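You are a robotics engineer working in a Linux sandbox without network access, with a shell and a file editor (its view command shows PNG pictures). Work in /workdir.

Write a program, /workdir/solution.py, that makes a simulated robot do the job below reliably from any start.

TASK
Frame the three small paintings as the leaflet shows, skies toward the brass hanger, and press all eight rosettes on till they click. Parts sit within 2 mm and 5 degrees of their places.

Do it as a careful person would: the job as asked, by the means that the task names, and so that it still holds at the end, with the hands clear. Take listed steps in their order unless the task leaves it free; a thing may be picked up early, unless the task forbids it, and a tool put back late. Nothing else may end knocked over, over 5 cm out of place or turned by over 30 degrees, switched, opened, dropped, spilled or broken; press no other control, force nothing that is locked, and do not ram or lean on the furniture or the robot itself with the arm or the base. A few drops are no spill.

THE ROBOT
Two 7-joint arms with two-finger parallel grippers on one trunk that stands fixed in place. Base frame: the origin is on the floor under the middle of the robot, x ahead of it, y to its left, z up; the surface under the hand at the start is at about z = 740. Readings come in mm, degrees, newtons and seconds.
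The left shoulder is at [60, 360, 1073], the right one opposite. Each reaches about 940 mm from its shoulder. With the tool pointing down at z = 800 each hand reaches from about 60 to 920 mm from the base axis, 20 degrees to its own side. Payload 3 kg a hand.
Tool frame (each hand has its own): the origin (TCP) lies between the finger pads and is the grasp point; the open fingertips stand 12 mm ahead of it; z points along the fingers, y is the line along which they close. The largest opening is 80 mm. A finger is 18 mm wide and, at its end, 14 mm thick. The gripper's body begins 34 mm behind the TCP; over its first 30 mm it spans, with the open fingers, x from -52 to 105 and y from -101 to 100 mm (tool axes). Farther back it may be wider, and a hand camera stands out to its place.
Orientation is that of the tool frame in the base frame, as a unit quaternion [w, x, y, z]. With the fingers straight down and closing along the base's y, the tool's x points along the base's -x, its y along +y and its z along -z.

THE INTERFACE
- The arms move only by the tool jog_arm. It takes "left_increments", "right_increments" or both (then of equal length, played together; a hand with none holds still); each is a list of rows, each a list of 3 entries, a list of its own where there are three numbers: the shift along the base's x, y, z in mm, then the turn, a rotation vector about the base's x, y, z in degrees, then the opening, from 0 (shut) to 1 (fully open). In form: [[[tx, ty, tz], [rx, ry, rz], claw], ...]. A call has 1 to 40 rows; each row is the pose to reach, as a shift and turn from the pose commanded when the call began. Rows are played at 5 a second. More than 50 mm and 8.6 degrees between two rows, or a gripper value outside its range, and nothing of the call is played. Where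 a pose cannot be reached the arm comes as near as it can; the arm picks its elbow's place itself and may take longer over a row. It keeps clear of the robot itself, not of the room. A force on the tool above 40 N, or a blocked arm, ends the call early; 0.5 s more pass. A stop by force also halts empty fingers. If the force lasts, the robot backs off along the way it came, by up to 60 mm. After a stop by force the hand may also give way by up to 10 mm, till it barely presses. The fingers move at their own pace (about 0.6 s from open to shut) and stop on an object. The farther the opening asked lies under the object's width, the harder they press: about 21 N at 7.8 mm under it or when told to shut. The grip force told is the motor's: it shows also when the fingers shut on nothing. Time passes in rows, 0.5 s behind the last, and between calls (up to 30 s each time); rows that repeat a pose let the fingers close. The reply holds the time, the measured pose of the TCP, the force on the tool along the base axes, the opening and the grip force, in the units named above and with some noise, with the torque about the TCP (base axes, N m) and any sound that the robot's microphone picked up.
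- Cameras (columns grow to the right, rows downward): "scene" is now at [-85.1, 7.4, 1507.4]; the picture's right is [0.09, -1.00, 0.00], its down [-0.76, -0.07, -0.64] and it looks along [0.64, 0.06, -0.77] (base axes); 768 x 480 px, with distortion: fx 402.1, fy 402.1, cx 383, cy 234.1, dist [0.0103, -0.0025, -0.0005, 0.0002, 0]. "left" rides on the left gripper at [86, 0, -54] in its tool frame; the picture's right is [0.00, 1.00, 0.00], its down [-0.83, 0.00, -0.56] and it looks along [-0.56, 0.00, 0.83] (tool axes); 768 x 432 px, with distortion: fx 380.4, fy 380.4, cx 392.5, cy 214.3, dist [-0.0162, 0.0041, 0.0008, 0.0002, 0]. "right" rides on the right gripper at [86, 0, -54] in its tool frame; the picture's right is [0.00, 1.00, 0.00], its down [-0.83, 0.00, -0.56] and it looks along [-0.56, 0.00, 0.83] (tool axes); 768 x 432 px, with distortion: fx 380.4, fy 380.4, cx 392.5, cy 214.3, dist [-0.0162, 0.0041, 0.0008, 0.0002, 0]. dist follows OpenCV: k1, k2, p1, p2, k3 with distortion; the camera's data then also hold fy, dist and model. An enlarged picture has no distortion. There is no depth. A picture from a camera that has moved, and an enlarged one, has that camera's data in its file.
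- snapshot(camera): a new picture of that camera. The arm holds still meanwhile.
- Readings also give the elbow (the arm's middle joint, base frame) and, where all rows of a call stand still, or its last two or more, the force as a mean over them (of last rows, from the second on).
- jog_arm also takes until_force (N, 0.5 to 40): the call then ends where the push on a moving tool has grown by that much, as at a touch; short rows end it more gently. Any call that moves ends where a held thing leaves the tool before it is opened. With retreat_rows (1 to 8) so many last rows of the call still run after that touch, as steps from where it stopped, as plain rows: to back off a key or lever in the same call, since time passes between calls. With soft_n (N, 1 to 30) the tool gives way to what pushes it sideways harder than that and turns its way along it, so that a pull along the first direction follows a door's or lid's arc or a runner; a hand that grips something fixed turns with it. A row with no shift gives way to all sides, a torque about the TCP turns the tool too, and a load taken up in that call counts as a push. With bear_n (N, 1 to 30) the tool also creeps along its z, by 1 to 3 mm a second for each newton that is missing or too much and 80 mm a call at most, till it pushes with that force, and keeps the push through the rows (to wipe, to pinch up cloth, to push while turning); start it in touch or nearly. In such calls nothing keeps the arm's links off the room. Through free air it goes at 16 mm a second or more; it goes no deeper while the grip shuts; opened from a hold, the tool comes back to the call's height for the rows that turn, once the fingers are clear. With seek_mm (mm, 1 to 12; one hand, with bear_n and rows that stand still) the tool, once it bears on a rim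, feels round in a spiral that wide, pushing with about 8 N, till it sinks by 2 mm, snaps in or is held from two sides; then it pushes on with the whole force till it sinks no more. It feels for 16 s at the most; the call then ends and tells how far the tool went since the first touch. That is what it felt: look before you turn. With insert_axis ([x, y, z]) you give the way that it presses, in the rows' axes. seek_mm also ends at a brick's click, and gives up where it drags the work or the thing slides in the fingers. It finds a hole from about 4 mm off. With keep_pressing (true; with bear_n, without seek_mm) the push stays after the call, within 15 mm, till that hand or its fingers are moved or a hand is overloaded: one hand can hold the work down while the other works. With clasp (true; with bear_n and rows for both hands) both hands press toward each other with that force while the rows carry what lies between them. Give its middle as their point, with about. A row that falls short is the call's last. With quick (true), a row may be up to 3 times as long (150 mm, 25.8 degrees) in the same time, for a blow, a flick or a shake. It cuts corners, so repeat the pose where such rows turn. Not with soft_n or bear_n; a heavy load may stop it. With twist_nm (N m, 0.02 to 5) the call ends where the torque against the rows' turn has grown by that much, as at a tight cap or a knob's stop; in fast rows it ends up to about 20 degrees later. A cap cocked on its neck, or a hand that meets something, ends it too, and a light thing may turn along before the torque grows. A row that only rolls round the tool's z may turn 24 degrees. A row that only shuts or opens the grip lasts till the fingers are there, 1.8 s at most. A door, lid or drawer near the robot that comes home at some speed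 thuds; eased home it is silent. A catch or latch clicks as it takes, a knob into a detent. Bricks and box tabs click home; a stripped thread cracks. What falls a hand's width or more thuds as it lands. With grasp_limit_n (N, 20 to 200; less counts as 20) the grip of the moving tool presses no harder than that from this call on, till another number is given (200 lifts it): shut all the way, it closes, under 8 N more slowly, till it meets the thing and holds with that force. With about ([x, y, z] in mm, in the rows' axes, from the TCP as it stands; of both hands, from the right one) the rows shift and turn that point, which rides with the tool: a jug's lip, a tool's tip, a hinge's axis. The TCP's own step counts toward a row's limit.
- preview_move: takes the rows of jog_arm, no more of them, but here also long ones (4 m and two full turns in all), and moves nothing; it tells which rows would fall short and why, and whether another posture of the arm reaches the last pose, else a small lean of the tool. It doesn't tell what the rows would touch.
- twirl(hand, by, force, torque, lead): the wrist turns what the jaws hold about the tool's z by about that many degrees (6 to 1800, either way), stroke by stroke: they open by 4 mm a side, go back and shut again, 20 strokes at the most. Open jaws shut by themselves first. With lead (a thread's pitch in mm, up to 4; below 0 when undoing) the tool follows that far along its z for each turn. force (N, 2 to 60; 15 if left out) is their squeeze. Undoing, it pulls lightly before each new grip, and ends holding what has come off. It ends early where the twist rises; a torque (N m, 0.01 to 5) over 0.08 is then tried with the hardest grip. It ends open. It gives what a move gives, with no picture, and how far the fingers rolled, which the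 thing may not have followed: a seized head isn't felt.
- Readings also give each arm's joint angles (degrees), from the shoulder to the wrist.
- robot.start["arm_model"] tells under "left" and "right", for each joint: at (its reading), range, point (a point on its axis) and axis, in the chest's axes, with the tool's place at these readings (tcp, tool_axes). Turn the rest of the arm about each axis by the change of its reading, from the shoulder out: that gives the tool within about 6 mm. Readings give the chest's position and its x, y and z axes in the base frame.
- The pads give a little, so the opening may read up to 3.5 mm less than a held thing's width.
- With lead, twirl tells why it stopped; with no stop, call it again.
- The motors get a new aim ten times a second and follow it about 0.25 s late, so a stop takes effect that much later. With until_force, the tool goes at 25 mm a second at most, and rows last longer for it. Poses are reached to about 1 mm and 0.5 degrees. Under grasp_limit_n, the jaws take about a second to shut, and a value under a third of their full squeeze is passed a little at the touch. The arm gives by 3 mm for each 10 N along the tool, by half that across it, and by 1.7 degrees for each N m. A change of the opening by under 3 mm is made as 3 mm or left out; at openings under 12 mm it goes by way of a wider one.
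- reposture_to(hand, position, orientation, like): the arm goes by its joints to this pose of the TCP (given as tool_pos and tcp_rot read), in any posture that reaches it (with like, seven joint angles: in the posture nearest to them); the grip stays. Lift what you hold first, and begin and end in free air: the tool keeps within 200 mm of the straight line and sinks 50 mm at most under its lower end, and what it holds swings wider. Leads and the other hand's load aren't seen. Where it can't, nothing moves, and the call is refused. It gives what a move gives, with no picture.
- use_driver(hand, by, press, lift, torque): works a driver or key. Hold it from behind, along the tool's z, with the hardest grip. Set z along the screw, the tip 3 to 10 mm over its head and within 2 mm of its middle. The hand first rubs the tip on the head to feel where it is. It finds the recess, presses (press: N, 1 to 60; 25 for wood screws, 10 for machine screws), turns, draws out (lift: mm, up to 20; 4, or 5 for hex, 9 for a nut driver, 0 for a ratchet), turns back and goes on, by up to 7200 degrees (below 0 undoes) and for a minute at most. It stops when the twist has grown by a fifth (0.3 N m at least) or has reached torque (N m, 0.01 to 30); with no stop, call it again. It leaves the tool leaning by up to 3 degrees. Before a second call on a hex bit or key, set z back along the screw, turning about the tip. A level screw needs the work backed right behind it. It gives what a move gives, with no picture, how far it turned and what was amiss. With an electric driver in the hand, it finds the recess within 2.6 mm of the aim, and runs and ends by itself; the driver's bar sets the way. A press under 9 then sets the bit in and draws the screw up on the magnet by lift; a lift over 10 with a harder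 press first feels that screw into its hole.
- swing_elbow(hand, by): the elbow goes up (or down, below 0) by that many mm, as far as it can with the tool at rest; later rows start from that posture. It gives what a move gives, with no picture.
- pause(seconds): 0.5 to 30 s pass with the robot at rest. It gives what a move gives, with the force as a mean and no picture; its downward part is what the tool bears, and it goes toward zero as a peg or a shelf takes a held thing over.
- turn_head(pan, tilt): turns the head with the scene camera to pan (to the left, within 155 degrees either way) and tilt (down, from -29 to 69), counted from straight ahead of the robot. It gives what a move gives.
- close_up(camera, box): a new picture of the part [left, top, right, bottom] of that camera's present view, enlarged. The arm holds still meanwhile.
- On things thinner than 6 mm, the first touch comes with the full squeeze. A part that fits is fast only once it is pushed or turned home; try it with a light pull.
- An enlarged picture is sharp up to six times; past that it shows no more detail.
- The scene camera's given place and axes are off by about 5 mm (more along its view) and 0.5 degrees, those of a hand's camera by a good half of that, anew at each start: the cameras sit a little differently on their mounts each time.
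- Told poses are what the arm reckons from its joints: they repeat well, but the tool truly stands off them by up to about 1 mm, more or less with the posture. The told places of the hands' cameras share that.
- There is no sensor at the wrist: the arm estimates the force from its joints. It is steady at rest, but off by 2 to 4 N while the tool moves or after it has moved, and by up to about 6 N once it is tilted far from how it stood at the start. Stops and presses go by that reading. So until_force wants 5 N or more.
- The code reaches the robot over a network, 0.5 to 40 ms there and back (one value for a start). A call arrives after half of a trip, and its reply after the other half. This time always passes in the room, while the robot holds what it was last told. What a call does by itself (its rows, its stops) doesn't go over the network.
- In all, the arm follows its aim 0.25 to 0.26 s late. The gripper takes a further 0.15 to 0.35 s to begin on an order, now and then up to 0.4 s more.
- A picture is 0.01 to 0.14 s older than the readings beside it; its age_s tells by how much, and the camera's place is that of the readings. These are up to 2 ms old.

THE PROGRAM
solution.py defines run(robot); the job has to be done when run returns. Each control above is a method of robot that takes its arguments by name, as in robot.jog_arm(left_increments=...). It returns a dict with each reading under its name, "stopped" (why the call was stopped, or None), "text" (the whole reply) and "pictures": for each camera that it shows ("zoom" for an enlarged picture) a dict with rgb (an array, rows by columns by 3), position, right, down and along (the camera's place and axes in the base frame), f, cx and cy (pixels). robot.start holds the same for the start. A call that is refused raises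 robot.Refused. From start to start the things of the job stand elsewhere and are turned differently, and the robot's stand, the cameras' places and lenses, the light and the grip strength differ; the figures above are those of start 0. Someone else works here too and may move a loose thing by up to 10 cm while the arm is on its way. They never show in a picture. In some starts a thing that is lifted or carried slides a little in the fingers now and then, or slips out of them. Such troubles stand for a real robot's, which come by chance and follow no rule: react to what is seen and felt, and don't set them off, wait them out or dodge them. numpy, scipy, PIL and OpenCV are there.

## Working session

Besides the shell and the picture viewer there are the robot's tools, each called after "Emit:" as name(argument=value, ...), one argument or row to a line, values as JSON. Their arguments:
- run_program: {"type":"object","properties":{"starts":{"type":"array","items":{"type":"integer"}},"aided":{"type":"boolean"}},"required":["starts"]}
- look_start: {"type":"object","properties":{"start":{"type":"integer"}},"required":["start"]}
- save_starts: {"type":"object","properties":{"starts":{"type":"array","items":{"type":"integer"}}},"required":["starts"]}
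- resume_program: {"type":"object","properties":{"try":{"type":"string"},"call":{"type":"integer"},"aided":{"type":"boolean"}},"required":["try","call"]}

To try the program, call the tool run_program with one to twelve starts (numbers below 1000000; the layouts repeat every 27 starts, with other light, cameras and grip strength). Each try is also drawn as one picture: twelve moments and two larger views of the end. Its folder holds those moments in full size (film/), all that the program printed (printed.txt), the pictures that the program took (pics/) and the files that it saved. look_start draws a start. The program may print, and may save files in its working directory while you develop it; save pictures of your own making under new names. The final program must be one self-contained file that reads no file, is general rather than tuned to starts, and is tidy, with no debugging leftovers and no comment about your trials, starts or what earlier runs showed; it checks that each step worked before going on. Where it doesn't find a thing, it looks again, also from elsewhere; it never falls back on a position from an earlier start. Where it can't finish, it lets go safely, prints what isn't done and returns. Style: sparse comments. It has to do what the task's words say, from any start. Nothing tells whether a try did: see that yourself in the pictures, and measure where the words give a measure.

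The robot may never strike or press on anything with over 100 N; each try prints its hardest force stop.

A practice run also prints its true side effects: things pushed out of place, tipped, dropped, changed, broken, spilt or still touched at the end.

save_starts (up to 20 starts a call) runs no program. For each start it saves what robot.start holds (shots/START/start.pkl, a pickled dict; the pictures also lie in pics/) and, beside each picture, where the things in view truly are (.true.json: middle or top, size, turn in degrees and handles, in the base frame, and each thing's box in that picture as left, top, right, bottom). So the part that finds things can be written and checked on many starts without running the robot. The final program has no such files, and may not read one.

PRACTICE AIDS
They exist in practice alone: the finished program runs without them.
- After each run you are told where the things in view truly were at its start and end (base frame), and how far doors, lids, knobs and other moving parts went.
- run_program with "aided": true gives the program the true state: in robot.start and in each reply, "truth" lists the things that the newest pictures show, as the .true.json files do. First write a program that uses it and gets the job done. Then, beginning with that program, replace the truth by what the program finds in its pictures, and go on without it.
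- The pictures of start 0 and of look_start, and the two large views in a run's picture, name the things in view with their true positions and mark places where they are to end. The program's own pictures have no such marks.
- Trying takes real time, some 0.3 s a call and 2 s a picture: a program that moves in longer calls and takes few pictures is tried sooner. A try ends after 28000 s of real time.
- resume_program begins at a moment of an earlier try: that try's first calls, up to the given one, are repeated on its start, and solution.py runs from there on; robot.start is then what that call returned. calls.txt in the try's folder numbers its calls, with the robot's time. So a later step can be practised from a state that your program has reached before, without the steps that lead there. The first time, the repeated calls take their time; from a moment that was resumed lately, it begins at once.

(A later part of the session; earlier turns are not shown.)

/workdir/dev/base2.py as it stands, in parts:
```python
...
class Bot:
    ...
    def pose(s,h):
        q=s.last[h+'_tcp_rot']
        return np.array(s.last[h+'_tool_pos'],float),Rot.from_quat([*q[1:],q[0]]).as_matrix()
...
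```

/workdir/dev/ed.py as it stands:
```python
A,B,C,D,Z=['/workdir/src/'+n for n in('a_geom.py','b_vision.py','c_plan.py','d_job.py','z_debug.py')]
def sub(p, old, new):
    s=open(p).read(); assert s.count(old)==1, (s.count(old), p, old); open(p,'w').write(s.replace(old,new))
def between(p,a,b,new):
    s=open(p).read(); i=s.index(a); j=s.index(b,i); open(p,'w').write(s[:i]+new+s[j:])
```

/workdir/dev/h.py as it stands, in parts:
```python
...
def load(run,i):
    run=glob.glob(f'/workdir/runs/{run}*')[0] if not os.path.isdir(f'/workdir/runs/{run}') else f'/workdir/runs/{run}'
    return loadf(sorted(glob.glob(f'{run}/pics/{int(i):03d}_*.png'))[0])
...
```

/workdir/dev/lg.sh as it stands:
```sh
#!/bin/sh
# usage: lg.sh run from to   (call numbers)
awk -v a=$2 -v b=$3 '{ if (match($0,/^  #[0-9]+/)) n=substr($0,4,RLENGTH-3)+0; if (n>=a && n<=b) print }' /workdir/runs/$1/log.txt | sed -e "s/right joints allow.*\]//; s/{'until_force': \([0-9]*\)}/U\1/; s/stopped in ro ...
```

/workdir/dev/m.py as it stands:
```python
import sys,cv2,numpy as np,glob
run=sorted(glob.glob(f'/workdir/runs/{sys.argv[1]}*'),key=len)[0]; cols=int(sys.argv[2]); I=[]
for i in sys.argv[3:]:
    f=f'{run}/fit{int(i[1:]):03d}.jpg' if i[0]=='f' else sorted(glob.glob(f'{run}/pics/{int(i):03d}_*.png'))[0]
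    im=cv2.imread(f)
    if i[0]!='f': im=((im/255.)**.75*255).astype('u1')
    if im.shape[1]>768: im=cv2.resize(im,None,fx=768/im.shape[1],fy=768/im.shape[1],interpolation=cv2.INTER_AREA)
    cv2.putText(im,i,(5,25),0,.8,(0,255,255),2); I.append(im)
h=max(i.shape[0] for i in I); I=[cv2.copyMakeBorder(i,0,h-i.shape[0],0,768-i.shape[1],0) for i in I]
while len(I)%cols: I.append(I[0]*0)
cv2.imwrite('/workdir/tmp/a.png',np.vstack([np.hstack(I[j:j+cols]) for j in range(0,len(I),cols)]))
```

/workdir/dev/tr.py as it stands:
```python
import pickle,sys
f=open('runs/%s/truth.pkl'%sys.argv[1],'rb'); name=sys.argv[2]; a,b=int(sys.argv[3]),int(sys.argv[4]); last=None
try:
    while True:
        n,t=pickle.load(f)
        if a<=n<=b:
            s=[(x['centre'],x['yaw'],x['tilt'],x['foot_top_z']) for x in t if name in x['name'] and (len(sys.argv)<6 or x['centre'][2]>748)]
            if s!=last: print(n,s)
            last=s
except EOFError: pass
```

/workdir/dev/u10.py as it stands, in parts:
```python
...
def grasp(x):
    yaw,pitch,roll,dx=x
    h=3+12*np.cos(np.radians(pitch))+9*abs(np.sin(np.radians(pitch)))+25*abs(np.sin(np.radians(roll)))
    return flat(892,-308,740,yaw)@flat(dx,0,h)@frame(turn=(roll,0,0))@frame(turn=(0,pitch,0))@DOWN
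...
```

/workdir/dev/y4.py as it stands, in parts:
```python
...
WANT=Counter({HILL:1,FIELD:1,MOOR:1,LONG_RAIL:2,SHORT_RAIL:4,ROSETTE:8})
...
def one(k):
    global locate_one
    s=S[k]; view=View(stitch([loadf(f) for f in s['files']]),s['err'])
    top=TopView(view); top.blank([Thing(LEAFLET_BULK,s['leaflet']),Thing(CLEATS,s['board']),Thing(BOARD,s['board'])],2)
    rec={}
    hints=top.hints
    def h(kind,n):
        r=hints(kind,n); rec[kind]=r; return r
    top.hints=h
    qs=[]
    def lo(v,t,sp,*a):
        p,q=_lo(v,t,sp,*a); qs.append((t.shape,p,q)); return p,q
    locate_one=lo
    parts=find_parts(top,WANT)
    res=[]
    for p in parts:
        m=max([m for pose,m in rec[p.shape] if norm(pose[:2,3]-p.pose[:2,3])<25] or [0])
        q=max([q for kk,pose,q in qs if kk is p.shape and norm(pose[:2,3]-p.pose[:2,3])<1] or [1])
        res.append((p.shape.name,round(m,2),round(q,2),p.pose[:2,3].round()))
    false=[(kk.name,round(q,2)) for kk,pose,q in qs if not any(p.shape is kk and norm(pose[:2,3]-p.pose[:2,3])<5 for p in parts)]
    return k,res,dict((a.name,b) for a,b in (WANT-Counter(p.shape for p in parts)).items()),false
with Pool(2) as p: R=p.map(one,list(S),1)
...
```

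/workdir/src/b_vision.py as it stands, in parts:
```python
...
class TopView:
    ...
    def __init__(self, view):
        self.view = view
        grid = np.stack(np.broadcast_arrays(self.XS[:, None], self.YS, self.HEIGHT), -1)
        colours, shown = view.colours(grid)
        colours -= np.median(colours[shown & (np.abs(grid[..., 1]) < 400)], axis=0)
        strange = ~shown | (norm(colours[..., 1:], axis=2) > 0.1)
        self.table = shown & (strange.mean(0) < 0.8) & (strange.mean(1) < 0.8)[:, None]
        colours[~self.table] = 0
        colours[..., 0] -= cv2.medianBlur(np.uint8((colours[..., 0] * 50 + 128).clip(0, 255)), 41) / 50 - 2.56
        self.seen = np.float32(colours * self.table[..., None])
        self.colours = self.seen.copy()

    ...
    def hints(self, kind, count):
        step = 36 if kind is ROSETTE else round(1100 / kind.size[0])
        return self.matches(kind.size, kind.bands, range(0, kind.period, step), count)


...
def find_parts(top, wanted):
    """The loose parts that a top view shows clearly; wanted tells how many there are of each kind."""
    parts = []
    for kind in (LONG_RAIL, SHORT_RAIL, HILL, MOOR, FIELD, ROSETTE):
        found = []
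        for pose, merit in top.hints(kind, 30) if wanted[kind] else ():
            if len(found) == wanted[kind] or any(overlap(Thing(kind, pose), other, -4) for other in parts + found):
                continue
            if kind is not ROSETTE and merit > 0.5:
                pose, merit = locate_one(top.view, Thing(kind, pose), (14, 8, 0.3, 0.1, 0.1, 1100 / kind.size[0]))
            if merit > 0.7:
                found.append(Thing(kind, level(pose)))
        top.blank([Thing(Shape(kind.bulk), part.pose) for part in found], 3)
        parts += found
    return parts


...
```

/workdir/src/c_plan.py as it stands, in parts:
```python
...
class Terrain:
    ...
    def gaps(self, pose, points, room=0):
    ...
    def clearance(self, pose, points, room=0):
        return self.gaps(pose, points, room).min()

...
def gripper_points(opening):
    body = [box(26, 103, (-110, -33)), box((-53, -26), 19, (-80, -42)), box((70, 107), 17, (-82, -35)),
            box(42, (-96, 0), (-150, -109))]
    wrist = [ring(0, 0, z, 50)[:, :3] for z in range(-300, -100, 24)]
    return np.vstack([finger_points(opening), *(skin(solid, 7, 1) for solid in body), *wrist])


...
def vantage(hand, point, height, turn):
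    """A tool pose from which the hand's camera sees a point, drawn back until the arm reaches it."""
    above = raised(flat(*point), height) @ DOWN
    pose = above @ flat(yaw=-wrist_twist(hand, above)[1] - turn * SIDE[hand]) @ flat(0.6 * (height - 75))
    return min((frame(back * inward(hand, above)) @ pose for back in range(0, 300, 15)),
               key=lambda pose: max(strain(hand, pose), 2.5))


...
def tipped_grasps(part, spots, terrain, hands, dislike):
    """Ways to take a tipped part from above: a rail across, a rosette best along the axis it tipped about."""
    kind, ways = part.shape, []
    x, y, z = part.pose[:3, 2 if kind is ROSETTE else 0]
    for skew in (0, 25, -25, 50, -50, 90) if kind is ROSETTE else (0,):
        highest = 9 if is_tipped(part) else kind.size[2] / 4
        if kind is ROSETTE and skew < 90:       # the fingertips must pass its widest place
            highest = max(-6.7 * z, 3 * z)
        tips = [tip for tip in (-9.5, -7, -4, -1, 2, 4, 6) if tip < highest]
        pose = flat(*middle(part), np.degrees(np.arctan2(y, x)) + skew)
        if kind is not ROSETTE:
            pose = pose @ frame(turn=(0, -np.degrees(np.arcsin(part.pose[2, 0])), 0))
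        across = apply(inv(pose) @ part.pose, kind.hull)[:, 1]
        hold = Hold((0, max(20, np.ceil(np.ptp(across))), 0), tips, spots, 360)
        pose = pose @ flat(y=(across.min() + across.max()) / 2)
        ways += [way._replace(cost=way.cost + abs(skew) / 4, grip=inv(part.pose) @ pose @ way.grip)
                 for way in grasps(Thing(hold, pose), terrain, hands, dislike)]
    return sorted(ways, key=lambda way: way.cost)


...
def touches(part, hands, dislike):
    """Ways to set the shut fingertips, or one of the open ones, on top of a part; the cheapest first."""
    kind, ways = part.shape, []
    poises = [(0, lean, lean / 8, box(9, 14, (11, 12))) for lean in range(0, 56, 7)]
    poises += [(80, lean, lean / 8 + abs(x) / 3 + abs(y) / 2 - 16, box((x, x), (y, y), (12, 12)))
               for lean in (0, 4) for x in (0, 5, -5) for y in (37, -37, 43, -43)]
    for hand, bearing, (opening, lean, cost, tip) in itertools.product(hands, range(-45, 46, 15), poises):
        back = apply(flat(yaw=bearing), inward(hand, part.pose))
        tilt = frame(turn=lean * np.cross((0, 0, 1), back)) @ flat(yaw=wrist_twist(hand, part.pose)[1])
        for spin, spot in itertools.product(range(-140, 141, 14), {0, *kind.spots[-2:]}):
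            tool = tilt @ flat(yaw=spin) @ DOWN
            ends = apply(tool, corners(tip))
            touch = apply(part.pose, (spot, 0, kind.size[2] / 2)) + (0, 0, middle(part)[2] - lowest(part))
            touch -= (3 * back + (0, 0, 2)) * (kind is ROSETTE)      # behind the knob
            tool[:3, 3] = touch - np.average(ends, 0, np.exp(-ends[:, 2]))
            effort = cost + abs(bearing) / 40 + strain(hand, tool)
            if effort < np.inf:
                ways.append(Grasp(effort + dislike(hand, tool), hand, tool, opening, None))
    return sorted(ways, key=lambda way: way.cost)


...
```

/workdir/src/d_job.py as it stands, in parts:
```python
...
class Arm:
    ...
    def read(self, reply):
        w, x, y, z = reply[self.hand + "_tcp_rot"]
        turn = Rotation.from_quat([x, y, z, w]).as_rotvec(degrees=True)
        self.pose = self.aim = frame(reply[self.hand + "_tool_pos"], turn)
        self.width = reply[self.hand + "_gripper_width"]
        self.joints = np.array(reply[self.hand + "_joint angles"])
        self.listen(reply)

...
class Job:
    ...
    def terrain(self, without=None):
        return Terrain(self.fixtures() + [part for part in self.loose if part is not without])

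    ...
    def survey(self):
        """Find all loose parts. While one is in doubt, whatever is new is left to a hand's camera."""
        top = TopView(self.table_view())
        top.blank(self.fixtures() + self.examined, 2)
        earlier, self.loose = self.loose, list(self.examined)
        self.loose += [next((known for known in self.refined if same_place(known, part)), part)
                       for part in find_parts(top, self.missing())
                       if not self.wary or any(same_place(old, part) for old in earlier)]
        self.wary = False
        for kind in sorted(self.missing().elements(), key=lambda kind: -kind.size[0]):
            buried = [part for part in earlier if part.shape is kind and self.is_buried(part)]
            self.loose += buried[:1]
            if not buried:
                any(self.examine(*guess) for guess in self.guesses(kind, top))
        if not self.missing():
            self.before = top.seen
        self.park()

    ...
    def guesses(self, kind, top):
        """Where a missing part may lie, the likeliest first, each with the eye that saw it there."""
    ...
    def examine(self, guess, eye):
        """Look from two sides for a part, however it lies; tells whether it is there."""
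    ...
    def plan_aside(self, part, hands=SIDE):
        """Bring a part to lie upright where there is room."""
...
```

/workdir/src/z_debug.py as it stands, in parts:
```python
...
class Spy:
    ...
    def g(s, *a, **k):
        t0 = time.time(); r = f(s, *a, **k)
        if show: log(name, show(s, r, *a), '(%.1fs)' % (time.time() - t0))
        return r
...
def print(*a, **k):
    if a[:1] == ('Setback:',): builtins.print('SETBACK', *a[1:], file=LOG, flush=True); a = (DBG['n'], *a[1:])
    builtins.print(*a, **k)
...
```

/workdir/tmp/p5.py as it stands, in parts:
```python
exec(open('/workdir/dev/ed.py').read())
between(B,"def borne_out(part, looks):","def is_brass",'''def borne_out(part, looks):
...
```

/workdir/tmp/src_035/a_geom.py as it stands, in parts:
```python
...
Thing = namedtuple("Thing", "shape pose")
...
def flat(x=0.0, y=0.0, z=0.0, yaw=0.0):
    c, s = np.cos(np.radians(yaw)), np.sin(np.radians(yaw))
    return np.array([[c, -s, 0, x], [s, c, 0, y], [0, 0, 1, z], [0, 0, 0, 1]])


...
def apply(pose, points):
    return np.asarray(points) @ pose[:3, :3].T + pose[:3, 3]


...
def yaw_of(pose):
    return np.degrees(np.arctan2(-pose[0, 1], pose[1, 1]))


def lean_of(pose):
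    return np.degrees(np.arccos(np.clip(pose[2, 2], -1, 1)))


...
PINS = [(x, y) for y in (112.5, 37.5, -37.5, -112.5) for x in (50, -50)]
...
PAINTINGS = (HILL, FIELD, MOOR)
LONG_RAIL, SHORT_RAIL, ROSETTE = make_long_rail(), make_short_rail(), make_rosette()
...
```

```bash
cd /workdir && sh dev/lg.sh 040_start67 515 545 230; grep "^prepare" runs/040_start67/log.txt
```

```text
 #515 jog_ r n9 [0.35 0.26 2.67] U28 -> [713.1, 67.6, 782.0] w 18.8 F [0.5, -1.1, 3.2] t 815.4 TOUCH
 #516 jog_ r n3 [0. 0. 0.] -> [713.7, 67.6, 781.3] w 23.9 F [1.1, -1.2, 1.4] t 816.8 
 #517 jog_ r n3 [ 0. 0. 45.] -> [713.7, 68.1, 826.3] w 23.9 F [-0.3, 0.3, -0.1] t 817.9 
 #518 jog_ r n3 [0. 0. 0.] -> [713.7, 68.1, 826.2] w 0.0 F [-0.2, 0.3, 0.2] t 819.4 
 #519 jog_ r n3 [ 0. 0. 33.8] -> [713.9, 68.3, 860.9] w 0.0 F [-1.1, -0.8, -0.4] t 820.5 
 #520 jog_ r n26 [-239.41 -472.57 91.51] -> [474.0, -403.9, 952.2] w 80.0 F [0.0, -0.2, 1.6] t 827.0 
 #521 jog_ r n14 [-124. -246.1 47.8] -> [350.0, -650.5, 999.1] w 80.0 F [-0.3, 0.4, 0.9] t 830.4 
 #522 repo r n1 0 -> [350.5, -649.3, 999.6] w 80.0 F [-0.4, -0.6, 1.3] t 831.5 
survey 1 loose of 1, 0 examined (14.0s)
choose DRAG rosette at [ 908. -211. 746.7 0. ] tip 0 foot 0.0 -> [-88.62 -15.7 ] cost 20.6 right tool [ 917.92 -208.05 770.23 77.34] open 0 grip [ -1.01 -38.15 80.18] (1.2s)
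 #525 jog_ r n26 [ 419.26 324.58 -134.4 ] -> [769.8, -325.3, 865.3] w 80.0 F [-1.3, -1.1, 0.1] t 838.4 
 #526 jog_ r n8 [117.35 91.46 -37.73] -> [886.7, -233.8, 828.0] w 80.0 F [1.4, -0.5, 0.3] t 840.5 
 fit248 inspect rosette q 0.74 d [ 1.02 -1.09 0.02 -0.03 0. -6.69] at [ 909.02 -212.1 740.02 -6.69] truth [908.0, -212.0, 747.0] yaw -97.0 tilt 0 z [740.0, 753.0]
SETBACK the rosette needs another grip
 #528 jog_ r n3 [ 0. 0. 32.] -> [886.6, -234.2, 859.7] w 80.0 F [1.2, 0.4, 1.2] t 842.3 
 #529 jog_ r n26 [-419.22 -324.84 109.61] -> [466.5, -559.1, 969.5] w 80.0 F [-0.4, 1.4, 0.4] t 848.1 
 #530 jog_ r n8 [-116.5 -90.9 30.5] -> [350.3, -649.8, 1000.2] w 80.0 F [-0.6, -0.6, 1.7] t 850.2 
 #533 jog_ r n26 [ 404.49 347.46 -122.08] -> [755.1, -302.2, 878.0] w 80.0 F [-0.9, -1.2, 1.4] t 856.1 
 #534 jog_ r n7 [80.59 69.36 18.33] -> [836.1, -232.6, 896.1] w 80.0 F [-0.6, -0.4, 1.5] t 858.0 
 #537 jog_ r n13 [ -9.34 3.46 -42.4 ] -> [826.6, -229.0, 853.7] w 80.0 F [0.4, 0.5, 2.4] t 864.6 
 fit249 <genexpr> rosette q 0.86 d [ 0.5 0.19 0.18 0.12 -0.06 0.31] at [ 909.05 -212.39 740.18 173.22] 
 fit250 <genexpr> rosette q 0.87 d [ 0.23 0.08 0.39 0.62 -0.12 -0.08] at [ 909.31 -212.37 740.39 172.83] 
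 fit251 <genexpr> rosette q 0.33 d [-0.54 0.77 -3.9 -2.05 2.53 3.31] at [ 911.31 -216.43 747.79 -119.28] 
 fit252 <genexpr> rosette q 0.50 d [ 1.04 0.46 1.17 -1. -3.27 0.25] at [ 905.98 -216.83 749.28 -127.22] 
 fit253 <genexpr> rosette q 0.29 d [ 2.02 -0.59 -2.04 1.57 1.56 12.06] at [ 910.07 -214.31 748.55 -10.41] 
 fit254 <genexpr> rosette q 0.52 d [ 0.01 -0.25 -0.3 -0.09 -0.02 0.23] at [ 907.93 -213.1 749.07 -131.56] 
 fit255 <genexpr> rosette q 0.25 d [ -0.03 -4.52 0.31 0.35 0.35 -10.16] at [ 900.59 -214.88 744.92 73.78] 
 fit256 <genexpr> rosette q 0.59 d [ 0.32 -1.55 1.2 4.55 7.18 6.3 ] at [ 901.33 -215.58 748.34 -174.07] 
 fit257 <genexpr> rosette q 0.90 d [-0.09 0.01 0.24 -0.04 0.17 -0.03] at [ 909.04 -212.43 740.24 65.15] 
 fit258 <genexpr> rosette q 0.86 d [ 0.12 -0.19 0.41 -0.07 0.63 -0.36] at [ 909.3 -212.37 740.41 64.82] 
 fit259 <genexpr> rosette q 0.89 d [ 1.49 -2.53 0.27 0.07 0.16 -0.64] at [ 909.03 -212.44 740.27 101.15] 
 fit260 <genexpr> rosette q 0.88 d [ 1.56 -2.84 0.4 0.33 0.51 -0.94] at [ 909.3 -212.36 740.4 100.85] 
 fit261 <genexpr> rosette q 0.60 d [ 0.24 0.66 -3.28 0.22 0.09 -0.46] at [ 911.02 -208.74 740.16 -5.47] 
 fit262 <genexpr> rosette q 0.43 d [-1.47 -2.09 -0.83 -2.07 -6.75 8.18] at [ 909.5 -212.14 741.52 2.82] 
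 fit263 <genexpr> rosette q 0.55 d [ 0.2 -0.03 -0.69 0.77 0.69 0.05] at [ 905.09 -219.88 758.71 -0.68] 
 fit264 <genexpr> rosette q 0.36 d [ 3.09 -0.86 3.85 -0.8 -0.72 14.68] at [ 902.23 -217.99 754.32 -18.61] 
 fit265 <genexpr> rosette q 0.53 d [-0.11 -0.25 -0.01 1.88 -1.59 -1.75] at [ 905.03 -219.4 758.2 -82.27] 
 fit266 <genexpr> rosette q 0.42 d [ 3.27 -4.1 8.26 7.88 -2.86 -3.3 ] at [ 905.22 -213.96 750.28 -79.44] 
examine rosette guess [ 908. -211. 746.7 0. ] -> rosette at [ 909.1 -212.32 746.7 101.15] tip 0 foot 0.0 truth [908.0, -212.0, 747.0] yaw -97.0 tilt 0 z [740.0, 753.0] (25.9s)
 fit268 likeliest #539 q 0.88 rosette at [ 909.1 -212.32 746.7 101.15] tip 0 foot 0.0
 fit270 likeliest #539 q 0.52 rosette at [ 909.16 -212.16 749.37 -7.75] tip 19 foot 7.3
 #540 jog_ r n2 [0. 0. 6.3] -> [826.6, -229.3, 859.6] w 80.0 F [0.4, 0.4, 0.6] t 870.1 
 #541 jog_ r n26 [-397.17 -350.58 117. ] -> [429.4, -580.0, 977.2] w 80.0 F [1.1, 1.1, 0.0] t 875.8 
 #542 jog_ r n6 [-79.4 -70. 22.8] -> [349.8, -649.4, 999.5] w 80.0 F [-0.6, 0.1, 1.0] t 877.5 
survey 1 loose of 1, 1 examined (43.3s)
choose NO PLAN (1.1s)
SETBACK the next part is not to be seen or cannot be gripped
 #545 jog_ r n26 [ 400.19 347.39 -121.5 ] -> [750.7, -301.9, 878.4] w 80.0 F [0.8, -0.9, 1.7] t 884.6 
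prepare (array([661.23,  30.11, 740.  ,   0.  ,   0.  ,   0.17]), array([141.17,  23.48,   0.  ,   0.  ,   0.  ,  -7.27]), ['hill painting', 'field painting', 'moor painting'], [array([ 1.65,  2.01,  0.43, -0.05,  0.23,  0.09]), array([-0.17,  1.56, -1.78,  0.12,  0.09,  0.07])]) (60.8s)
```

```bash
cd /workdir && sh dev/lg.sh 040_start65 62 100 200 | grep -v genexpr; python3 dev/tr.py 040_start65 moor 60 500 | tail -20; python3 dev/m.py 040_start65 3 f75 f76 f80 f81 f96 f97
```

```text
 #63 jog_ r n5 [ -0.82 1.93 -49.2 ] -> [473.3, -103.1, 776.9] w 73.7 F [1.2, 0.3, -0.1] t 121.1 
 #64 jog_ r n2 [-0.32 -0.37 -0.7 ] U8 -> [473.2, -103.4, 775.9] w 73.7 F [1.4, 0.0, 0.3] t 122.0 
 fit38 approach moor painting q 0.95 d [ 0.25 0.17 -0.11 -0.01 0.02 0.17] at [ 472.69 -103.53 739.89 159.14] truth [474.0, -106.0, 744.0] yaw 69.0 tilt 0 z [740.0, 749.0]
approach FIT moor painting at [ 472.98 -103.47 744.5 158.96] tip 0 foot 0.0 -> [ 0. -75.] cost 0.1 right tool [ 472.79 -103.57 756.2 158.96] open 74 grip [ 0. 16.2 0. ] (12.2s)
 #66 jog_ r n6 [ -0.19 -0.11 -20. ] U7 -> [473.5, -103.8, 756.3] w 73.7 F [-0.9, -0.6, 0.1] t 123.9 
 #67 jog_ r n3 [ 0.71 -0.23 0.1 ] -> [473.5, -103.8, 756.2] w 56.8 F [-0.6, -0.9, 0.1] t 125.5 
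 #68 jog_ r n3 [ 0. 0. 12.] -> [474.1, -104.0, 768.4] w 56.8 F [1.3, -0.6, 0.4] t 126.6 
 fit39 measure_load moor painting q 0.40 d [ 0.32 0.13 0.18 0.01 0.12 -0.04] at [ 473.79 -104.01 752.38 158.64] 
 fit40 measure_load moor painting q 0.91 d [ 0.93 -1.7 -0.28 -0.15 -0.16 -0.13] at [ 473.88 -102.06 751.92 158.55] 
measure_load tool in part [-0.9 1.67 16.49 0.15 0.16 0.13] tip 0 (0.3s)
 #70 jog_ r n26 [171.38 57.06 31.31] -> [614.0, -57.8, 799.3] w 3.7 F [-0.6, -0.3, -0.1] t 131.7 stopped in row 22 (right hand): the held thing left the tool; the commanded pose is now the measured on
SETBACK the moor painting slipped out of the fingers
 #71 paus r n1 0 -> [614.1, -57.7, 799.6] w 0.0 F [-0.6, 0.0, 0.0] t 133.2 
 #72 jog_ r n4 [ 0. 0. 60.4] -> [613.4, -57.8, 859.8] w 0.0 F [0.4, -0.7, -0.3] t 134.5 
 #73 jog_ r n26 [-212.42 -477.58 113.06] -> [401.5, -535.5, 973.0] w 80.0 F [1.0, 0.3, 0.0] t 141.1 
 #74 jog_ r n7 [ -51.5 -114.5 27. ] -> [350.0, -650.4, 999.7] w 80.0 F [0.0, 0.8, 0.0] t 143.0 
 #75 repo r n1 0 -> [350.2, -650.3, 1000.1] w 80.0 F [0.6, -0.3, 0.4] t 144.6 
 #78 jog_ r n26 [ 201.99 487.16 -123.83] -> [552.2, -162.8, 876.1] w 80.0 F [-0.5, -0.1, -0.7] t 153.5 
 #79 jog_ r n6 [ 40.39 97.1 -24.6 ] -> [591.8, -65.8, 850.7] w 80.0 F [1.1, -0.2, 0.3] t 155.2 
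 #81 jog_ r n15 [10.84 -4.29 0.8 ] -> [603.4, -69.8, 852.2] w 80.0 F [0.6, 0.0, 0.2] t 160.1 
examine moor painting guess [616. -63. 744.5 39. ] -> moor painting at [591.4 -57.75 761.8 41.68] tip 0 foot 35.8 truth [593.0, -62.0, 765.0] yaw -51.0 tilt 30 z [743.0, 786.0] (20.9s)
 fit76 likeliest #82 q 0.88 moor painting at [591.4 -57.75 761.8 41.68] tip 0 foot 35.8
 fit78 likeliest #82 q 0.61 moor painting at [590.83 -61.27 768.84 44.1 ] tip 0 foot 37.8
 #83 jog_ r n2 [0. 0. 7.8] -> [603.2, -69.8, 859.9] w 80.0 F [0.2, -0.4, -0.1] t 163.4 
 #84 jog_ r n26 [-211. -483.5 116.75] -> [391.9, -554.2, 976.7] w 80.0 F [1.1, 0.4, -0.1] t 169.1 
 #85 jog_ r n6 [-41.9 -95.8 23.3] -> [350.3, -649.4, 999.9] w 80.0 F [0.4, 0.9, 0.5] t 170.8 
 #86 repo r n1 0 -> [350.4, -650.2, 1000.0] w 80.0 F [0.1, -0.3, 0.9] t 172.1 
survey 16 loose of 16, 1 examined (47.5s)
choose SET_ASIDE moor painting at [591.4 -57.75 761.8 41.68] tip 0 foot 35.8 -> [480.56 26.05] cost 1.8 right tool [606.11 -44.65 766.05 41.68] open 71 grip [20. 6.67 29.59] (1.1s)
 #87 jog_ r n26 [ 202.52 485.06 -132.44] -> [552.2, -164.8, 867.6] w 80.0 F [0.7, -0.6, 0.4] t 179.0 
 #88 jog_ r n7 [ 49.33 116.07 -31.82] -> [601.7, -48.8, 835.7] w 80.0 F [0.8, -0.9, -0.5] t 180.9 
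 fit79 inspect rosette q 0.76 d [ 5.74 1.82 -0.14 -0.03 0.02 4.2 ] at [ 653.74 -133.18 739.86 4.2 ] truth [653.0, -135.0, 747.0] yaw -14.0 tilt 0 z [740.0, 753.0]
 fit80 inspect moor painting q 0.91 d [ 0.11 -3.65 1.01 0.3 0.02 0.3 ] at [594.81 -61.25 760.57 39.2 ] truth [593.0, -62.0, 765.0] yaw -51.0 tilt 30 z [743.0, 786.0]
 #90 jog_ r n5 [ 7.59 3.31 -49.94] -> [609.3, -45.5, 786.1] w 71.0 F [-0.1, -0.4, 0.2] t 183.6 
 #91 jog_ r n2 [-0.01 0.01 -0.34] U8 -> [609.5, -45.3, 785.8] w 71.0 F [0.0, -0.2, -0.2] t 184.5 
 fit81 approach moor painting q 0.78 d [-1.7 -1.44 3.25 0.04 0.06 -0.04] at [594.62 -61.16 761.04 39.16] truth [593.0, -62.0, 765.0] yaw -51.0 tilt 30 z [743.0, 786.0]
approach SET_ASIDE moor painting at [594.62 -58.66 761.58 41.93] tip 0 foot 35.3 -> [480.55 26.02] cost 1.8 right tool [610.25 -44.39 765.76 41.93] open 71 grip [20. 6.68 29.31] (13.5s)
 #93 jog_ r n7 [ 0.96 1.1 -20. ] U7 -> [610.5, -44.3, 765.6] w 71.0 F [-0.8, 0.2, 0.4] t 186.5 
 #94 jog_ r n3 [ 0.25 0.09 -0.16] -> [610.9, -41.3, 773.4] w 8.6 F [-3.8, 3.0, 13.6] t 187.7 
 #95 jog_ r n3 [0. 0. 0.] -> [610.8, -41.6, 773.8] w 70.8 F [-0.7, -0.1, 0.9] t 190.4 
SETBACK the fingers did not close on the moor painting alone
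 #96 jog_ r n4 [ 0. 0. 86.2] -> [610.6, -44.3, 852.0] w 70.8 F [0.2, 0.1, 0.0] t 191.8 
 #97 jog_ r n26 [-210.16 -488.47 119.35] -> [400.4, -533.2, 971.6] w 79.8 F [0.3, -1.1, 0.0] t 197.7 
 #98 jog_ r n7 [ -50.4 -116.8 28.4] -> [349.9, -649.6, 999.1] w 79.8 F [0.5, -0.6, -0.2] t 199.6 
60 [([474.0, -106.0, 744.0], 69.0, 0, [740.0, 749.0])]
67 [([474.0, -104.0, 745.0], 68.0, 0, [740.0, 749.0])]
68 [([475.0, -104.0, 757.0], 68.0, 0, [752.0, 761.0])]
70 [([593.0, -62.0, 765.0], -51.0, 30, [743.0, 786.0])]
94 [([589.0, -61.0, 777.0], -135.0, 90, [747.0, 808.0])]
95 [([589.0, -61.0, 778.0], -139.0, 90, [747.0, 808.0])]
96 [([586.0, -61.0, 777.0], -180.0, 94, [745.0, 810.0])]
240 [([566.0, -36.0, 750.0], 134.0, 174, [740.0, 760.0])]
```

View /workdir/tmp/a.png

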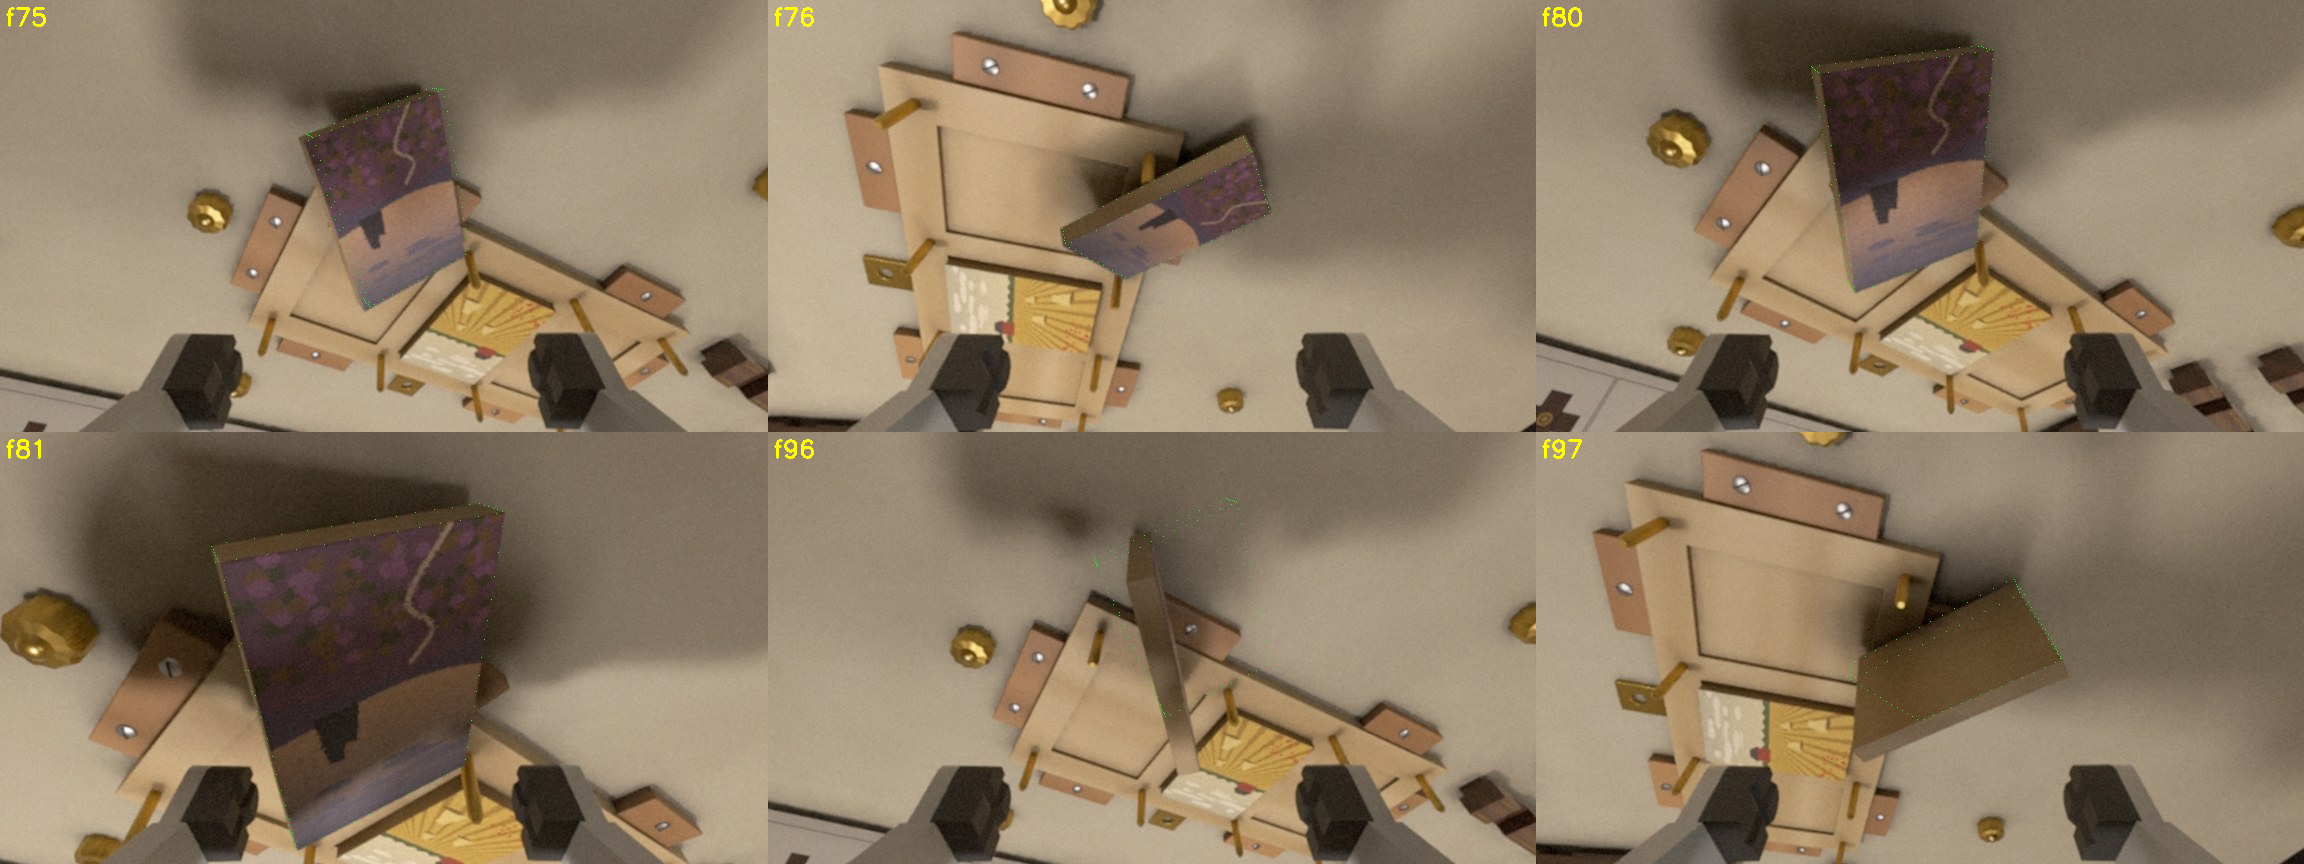

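```bash
cd /workdir && cat > dev/y6.py <<'E'
exec(open('/workdir/dev/h.py').read())
class R: 
    Refused=KeyError; start=pickle.load(open('/workdir/shots/44/start.pkl','rb'))
job=Job(R()); job.board=flat(661.23,30.11,740,.17); job.leaflet=job.board@flat(141.17,23.48,0,-7.27)
job.slots=[Thing(kind, flat(0, y, 6)) for kind, y in zip(PAINTINGS, (75, 0, -75))]+[Thing(LONG_RAIL, flat(x, 0, 9, 90)) for x in (50, -50)]
job.slots += [Thing(SHORT_RAIL, flat(0, y, 9)) for _, y in PINS[::2]]
job.slots += [Thing(ROSETTE, flat(x, y, 27)) for x, y in PINS]
job.placed=job.slots[:-1]
if len(sys.argv)>1:
  t=time.time()
  for x in (880,900,909,920,935,950):
    row=[]
    for y in (-195,-203,-212,-222,-235,-250):
        p=Thing(ROSETTE,flat(x,y,740)); job.loose=[p]
        pl=job.plan_aside(p,['right'])
        row.append('%-22s'%('-' if pl.cost==np.inf else '%s %.0f o%d l%.0f m%.0f'%(pl.act[:4],pl.cost,pl.grasp.opening,180-lean_of(pl.grasp.pose),norm(pl.goal[0][:3,3]) if pl.act=='drag' else 0)))
    print(x,*row)
  print(time.time()-t)
else:
    p=Thing(ROSETTE,flat(909.1,-212.3,740)); job.loose=[p]; T=job.terrain(p)
    W=touches(p,['right'],lambda *a:0); print(len(W))
    res=sorted(((T.clearance(w.pose,gripper_points(w.opening),2),i) for i,w in enumerate(W)),reverse=True)[:12]
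    for c,i in res:
        w=W[i]; g=T.gaps(w.pose,gripper_points(w.opening),2)
        print('%.1f'%c,w.opening,'%.1f'%w.cost,'lean %.0f'%(180-lean_of(w.pose)),'yaw %.0f'%yaw_of(w.pose),w.pose[:3,2],gripper_points(w.opening)[g.argmin()],apply(w.pose,gripper_points(w.opening)[g.argmin()]))
E
python3 dev/y6.py; python3 dev/y6.py 1; cat exp/e25.py
```

```text
362
-0.1 0 8.4 lean 35 yaw 91 [ 0.44  0.37 -0.82] [ 26. 103. -33.] [ 817.06 -244.66  739.87]
-0.5 0 7.5 lean 35 yaw 78 [ 0.52  0.24 -0.82] [ 26. 103. -33.] [ 812.   -221.28  739.53]
-3.5 0 8.2 lean 35 yaw 107 [ 0.44  0.37 -0.82] [ 26. 103. -33.] [ 827.31 -264.54  736.46]
-3.7 0 7.3 lean 35 yaw 93 [ 0.52  0.24 -0.82] [ 26. 103. -33.] [ 817.11 -243.19  736.32]
-4.3 0 8.6 lean 42 yaw 75 [ 0.51  0.43 -0.74] [ 26. 103. -33.] [ 812.45 -223.32  735.67]
-11.5 0 8.5 lean 42 yaw 89 [ 0.51  0.43 -0.74] [ 26. 103. -33.] [ 818.67 -243.27  728.45]
-11.9 0 7.6 lean 42 yaw 75 [ 0.61  0.28 -0.74] [ 26. 103. -33.] [ 813.96 -220.33  728.06]
-12.2 0 8.7 lean 42 yaw 62 [ 0.51  0.43 -0.74] [107.  17. -35.] [ 866.48 -306.37  727.76]
-14.5 0 10.5 lean 49 yaw 85 [ 0.43  0.62 -0.66] [107.  17. -35.] [ 914.11 -315.25  725.53]
-14.5 0 8.9 lean 49 yaw 71 [ 0.58  0.48 -0.66] [ 26. 103. -33.] [ 814.42 -221.68  725.51]
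-15.2 0 8.1 lean 49 yaw 57 [ 0.68  0.32 -0.66] [ 26. 103. -33.] [ 815.21 -198.27  724.81]
-15.3 0 9.7 lean 42 yaw 119 [ 0.39  0.55 -0.74] [ 26. 103. -33.] [ 843.72 -280.55  724.68]
880 drag 20 o0 l35 m90     drag 20 o0 l35 m90     drag 18 o0 l35 m90     drag 18 o0 l28 m90     set_ 7 o27 l18 m0      set_ 6 o36 l18 m0     
900 -                      drag 20 o0 l35 m90     drag 20 o0 l35 m90     drag 19 o0 l28 m90     drag 18 o0 l28 m90     set_ 8 o36 l25 m0     
909 -                      -                      -                      drag 21 o0 l35 m90     drag 19 o0 l28 m90     set_ 15 o29 l40 m0    
920 -                      -                      -                      -                      -                      set_ 17 o28 l40 m0    
935 -                      -                      -                      -                      -                      set_ 21 o28 l47 m0    
950 -                      -                      -                      -                      -                      -                     
15.198480367660522

def until(job, done, n=6):
    acts = []
    for k in range(n):
        if done(): break
        choose = job.choose
        def ch():
            p = choose(); acts.append(p.act); return p
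        job.choose = ch
        try: job.step()
        except Setback as e: log('SETBACK', e); acts.append('!')
        job.choose = choose
    print(DBG['n'], ' '.join(acts), 'OK' if done() else 'FAILED', true_near('hill', np.zeros(2))[6:], true_near('field', np.zeros(2))[6:])
    return done()

def experiment(robot):
    global plan_nudge
    job = resumed(robot, (661.56, 30.47, 740, 0.04), (202.2, -2.99, 0, 0.33), [[2.97, 2.76, -2.39, -0.05, -0.03, -0.15], [-0.24, -3.03, 3.37, -0.12, -0.07, -0.05]], 0)
    job.placed = [job.slots[2]]
    job.doubt(Thing(FIELD, job.board @ flat(2, 0, 14)))
    job.wary = False
    if not until(job, lambda: len(job.placed) == 2): return
    rng = np.random.default_rng(1)
    slot = job.slots[0]
    for k in range(7):
        job.survey()
        arm = take(job, HILL)
        off = rng.uniform(-1, 1, 3) * (5, 5, 5) * rng.choice([.4, 1])
        goal = job.board @ slot.pose @ flat(off[0], off[1], 9, off[2])
        arm.travel(goal @ inv(arm.held.pose), job.terrain())
        arm.move(goal @ inv(arm.held.pose))
        log('INJECTED DROP', off); print('drop', off.round(1))
        job.doubt(arm.load()); arm.let_go()
        if not until(job, lambda: len(job.placed) == 3): return
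        job.placed.pop(); job.doubt(Thing(HILL, job.board @ slot.pose))
        keep, plan_nudge = plan_nudge, lambda *a: NO_PLAN
        ok = until(job, lambda: any(p.shape is HILL and middle(p)[2] < 747.5 for p in job.loose))
        plan_nudge = keep
        if not ok: return
```

```bash
cd /workdir && cp -r src tmp/src_040 && python3 - <<'E'
exec(open('/workdir/dev/ed.py').read())
sub(C,"for lean in range(0, 56, 7)]","for lean in (0, 7, 14, 21, *range(25, 53, 3))]")
sub(C,"itertools.product(hands, range(-45, 46, 15), poises)","itertools.product(hands, range(-48, 49, 12), poises)")
sub(C,"itertools.product(range(-140, 141, 14), {0","itertools.product(range(-140, 141, 10), {0")
E
python3 dev/y6.py; python3 dev/y6.py 1
```

```text
1569
7.8 0 7.4 lean 31 yaw 71 [ 0.48  0.19 -0.86] [ 26. 103. -33.] [ 810.93 -208.67  747.82]
7.6 0 8.1 lean 34 yaw 70 [ 0.46  0.31 -0.83] [107.  17. -35.] [ 872.21 -311.77  747.65]
4.8 0 7.4 lean 31 yaw 81 [ 0.48  0.19 -0.86] [ 26. 103. -33.] [ 811.88 -224.36  744.84]
3.8 0 8.0 lean 34 yaw 80 [ 0.46  0.31 -0.83] [ 26. 103. -33.] [ 812.01 -225.95  743.78]
3.2 0 7.3 lean 31 yaw 92 [ 0.48  0.19 -0.86] [ 26. 103. -33.] [ 815.36 -240.56  743.15]
3.0 0 8.1 lean 37 yaw 69 [ 0.5   0.34 -0.8 ] [107.  17. -35.] [ 872.48 -311.59  742.99]
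3.0 0 7.4 lean 34 yaw 70 [ 0.52  0.21 -0.83] [ 26. 103. -33.] [ 811.23 -208.53  742.97]
0.3 0 7.9 lean 34 yaw 90 [ 0.46  0.31 -0.83] [ 26. 103. -33.] [ 815.84 -240.98  740.28]
-0.3 0 7.3 lean 34 yaw 80 [ 0.52  0.21 -0.83] [ 26. 103. -33.] [ 812.33 -224.1   739.75]
-1.0 0 8.0 lean 37 yaw 78 [ 0.5   0.34 -0.8 ] [ 26. 103. -33.] [ 812.45 -225.64  739.02]
-1.6 0 8.1 lean 40 yaw 68 [ 0.53  0.36 -0.77] [107.  17. -35.] [ 872.95 -311.27  738.35]
-1.8 0 7.8 lean 34 yaw 101 [ 0.46  0.31 -0.83] [ 26. 103. -33.] [ 822.11 -255.89  738.18]
880 drag 20 o0 l31 m90     drag 20 o0 l34 m90     drag 19 o0 l34 m90     drag 17 o0 l31 m90     set_ 7 o27 l18 m0      set_ 6 o36 l18 m0     
900 drag 21 o0 l34 m90     drag 21 o0 l34 m90     drag 19 o0 l31 m90     drag 19 o0 l31 m90     drag 18 o0 l31 m90     set_ 8 o36 l25 m0     
909 -                      drag 20 o0 l34 m90     drag 20 o0 l34 m90     drag 19 o0 l31 m90     drag 19 o0 l31 m90     set_ 15 o29 l40 m0    
920 -                      -                      -                      drag 20 o0 l37 m90     drag 20 o0 l37 m90     set_ 17 o28 l40 m0    
935 -                      -                      -                      -                      -                      set_ 21 o28 l47 m0    
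950 -                      -                      -                      -                      -                      -                     
28.668866872787476
```

```bash
cd /workdir && python3 - <<'E'
exec(open('/workdir/dev/ed.py').read())
sub(B,"""        self.table = shown & (strange.mean(0) < 0.8) & (strange.mean(1) < 0.8)[:, None]
""","""        self.table = shown & (strange.mean(0) < 0.8) & (strange[:, np.abs(self.YS) < 400].mean(1) < 0.9)[:, None]
""")
sub(B,"""            if kind is not ROSETTE and merit > 0.5:
""","""            if kind is not ROSETTE:
""")
sub(B,"            if merit > 0.7:\n","            if merit > 0.62:\n")
sub(D,"""            if not buried:
                any(self.examine(*guess) for guess in self.guesses(kind, top))
""","""            for guess in () if buried else self.guesses(kind, top):
                with suppress(Setback):
                    if self.examine(*guess):
                        break
""")
sub(C,"""    \"\"\"A tool pose from which the hand's camera sees a point, drawn back until the arm reaches it.\"\"\"""",
"""    \"\"\"A tool pose from which the hand's camera sees a point, shifted until the arm reaches it.\"\"\"""")
sub(C,"for back in range(0, 300, 15)),","for back in (*range(0, 300, 15), -30, -60, -90)),")
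s=open('/workdir/dev/y4.py').read()
s=s.replace("    return k,res,dict(","""    false+=[('rosette',round(m,2)) for _,m in hints(ROSETTE,1)]
    false+=[('rest '+kk.name,round(m,2)) for kk in WANT for _,m in hints(kk,1)]
    if top.XS[top.table.any(1)][0]>252: print(k,top.XS[top.table.any(1)][0],top.XS[~top.table.any(1)][-3:])
    return k,res,dict(""")
s+="\nprint(sorted([(float(q),n,k) for k,_,_,f in R for n,q in f if n[:4]=='rest'])[-12:])\n"
open('/workdir/dev/y4.py','w').write(s)
E
OMP_NUM_THREADS=1 python3 dev/y4.py
```

```text
029_start49 292.0 [280. 284. 288.]
030_start36 256.0 [252.]
035_start48 284.0 [272. 276. 280.]
036_start53 284.0 [272. 276. 280.]
040_start64 288.0 [276. 280. 284.]
028_start21 292.0 [280. 284. 288.]
028_start26 288.0 [276. 280. 284.]
030_start37 292.0 [280. 284. 288.]
036_start54 256.0 [252.]
hill painting merit [(0.75, 'start56'), (0.77, 'start18'), (0.77, 'start26'), (0.77, 'start38'), (0.77, 'start55')] 
    support [0.73, 0.74, 0.76, 0.77, 0.77, 0.78, 0.78, 0.79] false []
field painting merit [(0.86, 'start32'), (0.87, 'start57'), (0.88, 'start19'), (0.88, 'start30'), (0.88, 'start31')] 
    support [0.69, 0.7, 0.72, 0.74, 0.78, 0.78, 0.78, 0.79] false [0.5, 0.51, 0.55, 0.58, 0.61]
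moor painting merit [(0.82, 'start64'), (0.84, 'start18'), (0.84, 'start32'), (0.84, 'start34'), (0.84, 'start37')] 
    support [0.76, 0.78, 0.78, 0.78, 0.8, 0.8, 0.8, 0.81] false []
long rail merit [(0.67, 'start36'), (0.71, 'start55'), (0.72, 'start36'), (0.74, 'start63'), (0.75, 'start64')] 
    support [0.64, 0.67, 0.69, 0.7, 0.71, 0.71, 0.71, 0.71] false [0.39, 0.39, 0.48, 0.49, 0.5]
short rail merit [(0.53, 'start64'), (0.7, 'start24'), (0.7, 'start37'), (0.74, 'start51'), (0.74, 'start51')] 
    support [0.64, 0.67, 0.68, 0.68, 0.69, 0.69, 0.7, 0.71] false []
rosette merit [(0.69, 'start25'), (0.7, 'start51'), (0.71, 'start47'), (0.71, 'start49'), (0.71, 'start51')] 
    support [1.0, 1.0, 1.0, 1.0, 1.0, 1.0, 1.0, 1.0] false [0.42, 0.44, 0.44, 0.46, 0.46]
[]
[(0.47, 'rest hill painting', '035_start44'), (0.47, 'rest hill painting', '036_start57'), (0.47, 'rest hill painting', '040_start68'), (0.47, 'rest hill painting', '040_start69'), (0.48, 'rest hill painting', '023_start16'), (0.48, 'rest long rail', '029_start98'), (0.49, 'rest long rail', '023_start14'), (0.49, 'rest short rail', '023_start14'), (0.49, 'rest short rail', '028_start21'), (0.5, 'rest hill painting', '029_start98'), (0.51, 'rest short rail', '029_start98'), (0.53, 'rest short rail', '028_start26')]
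```

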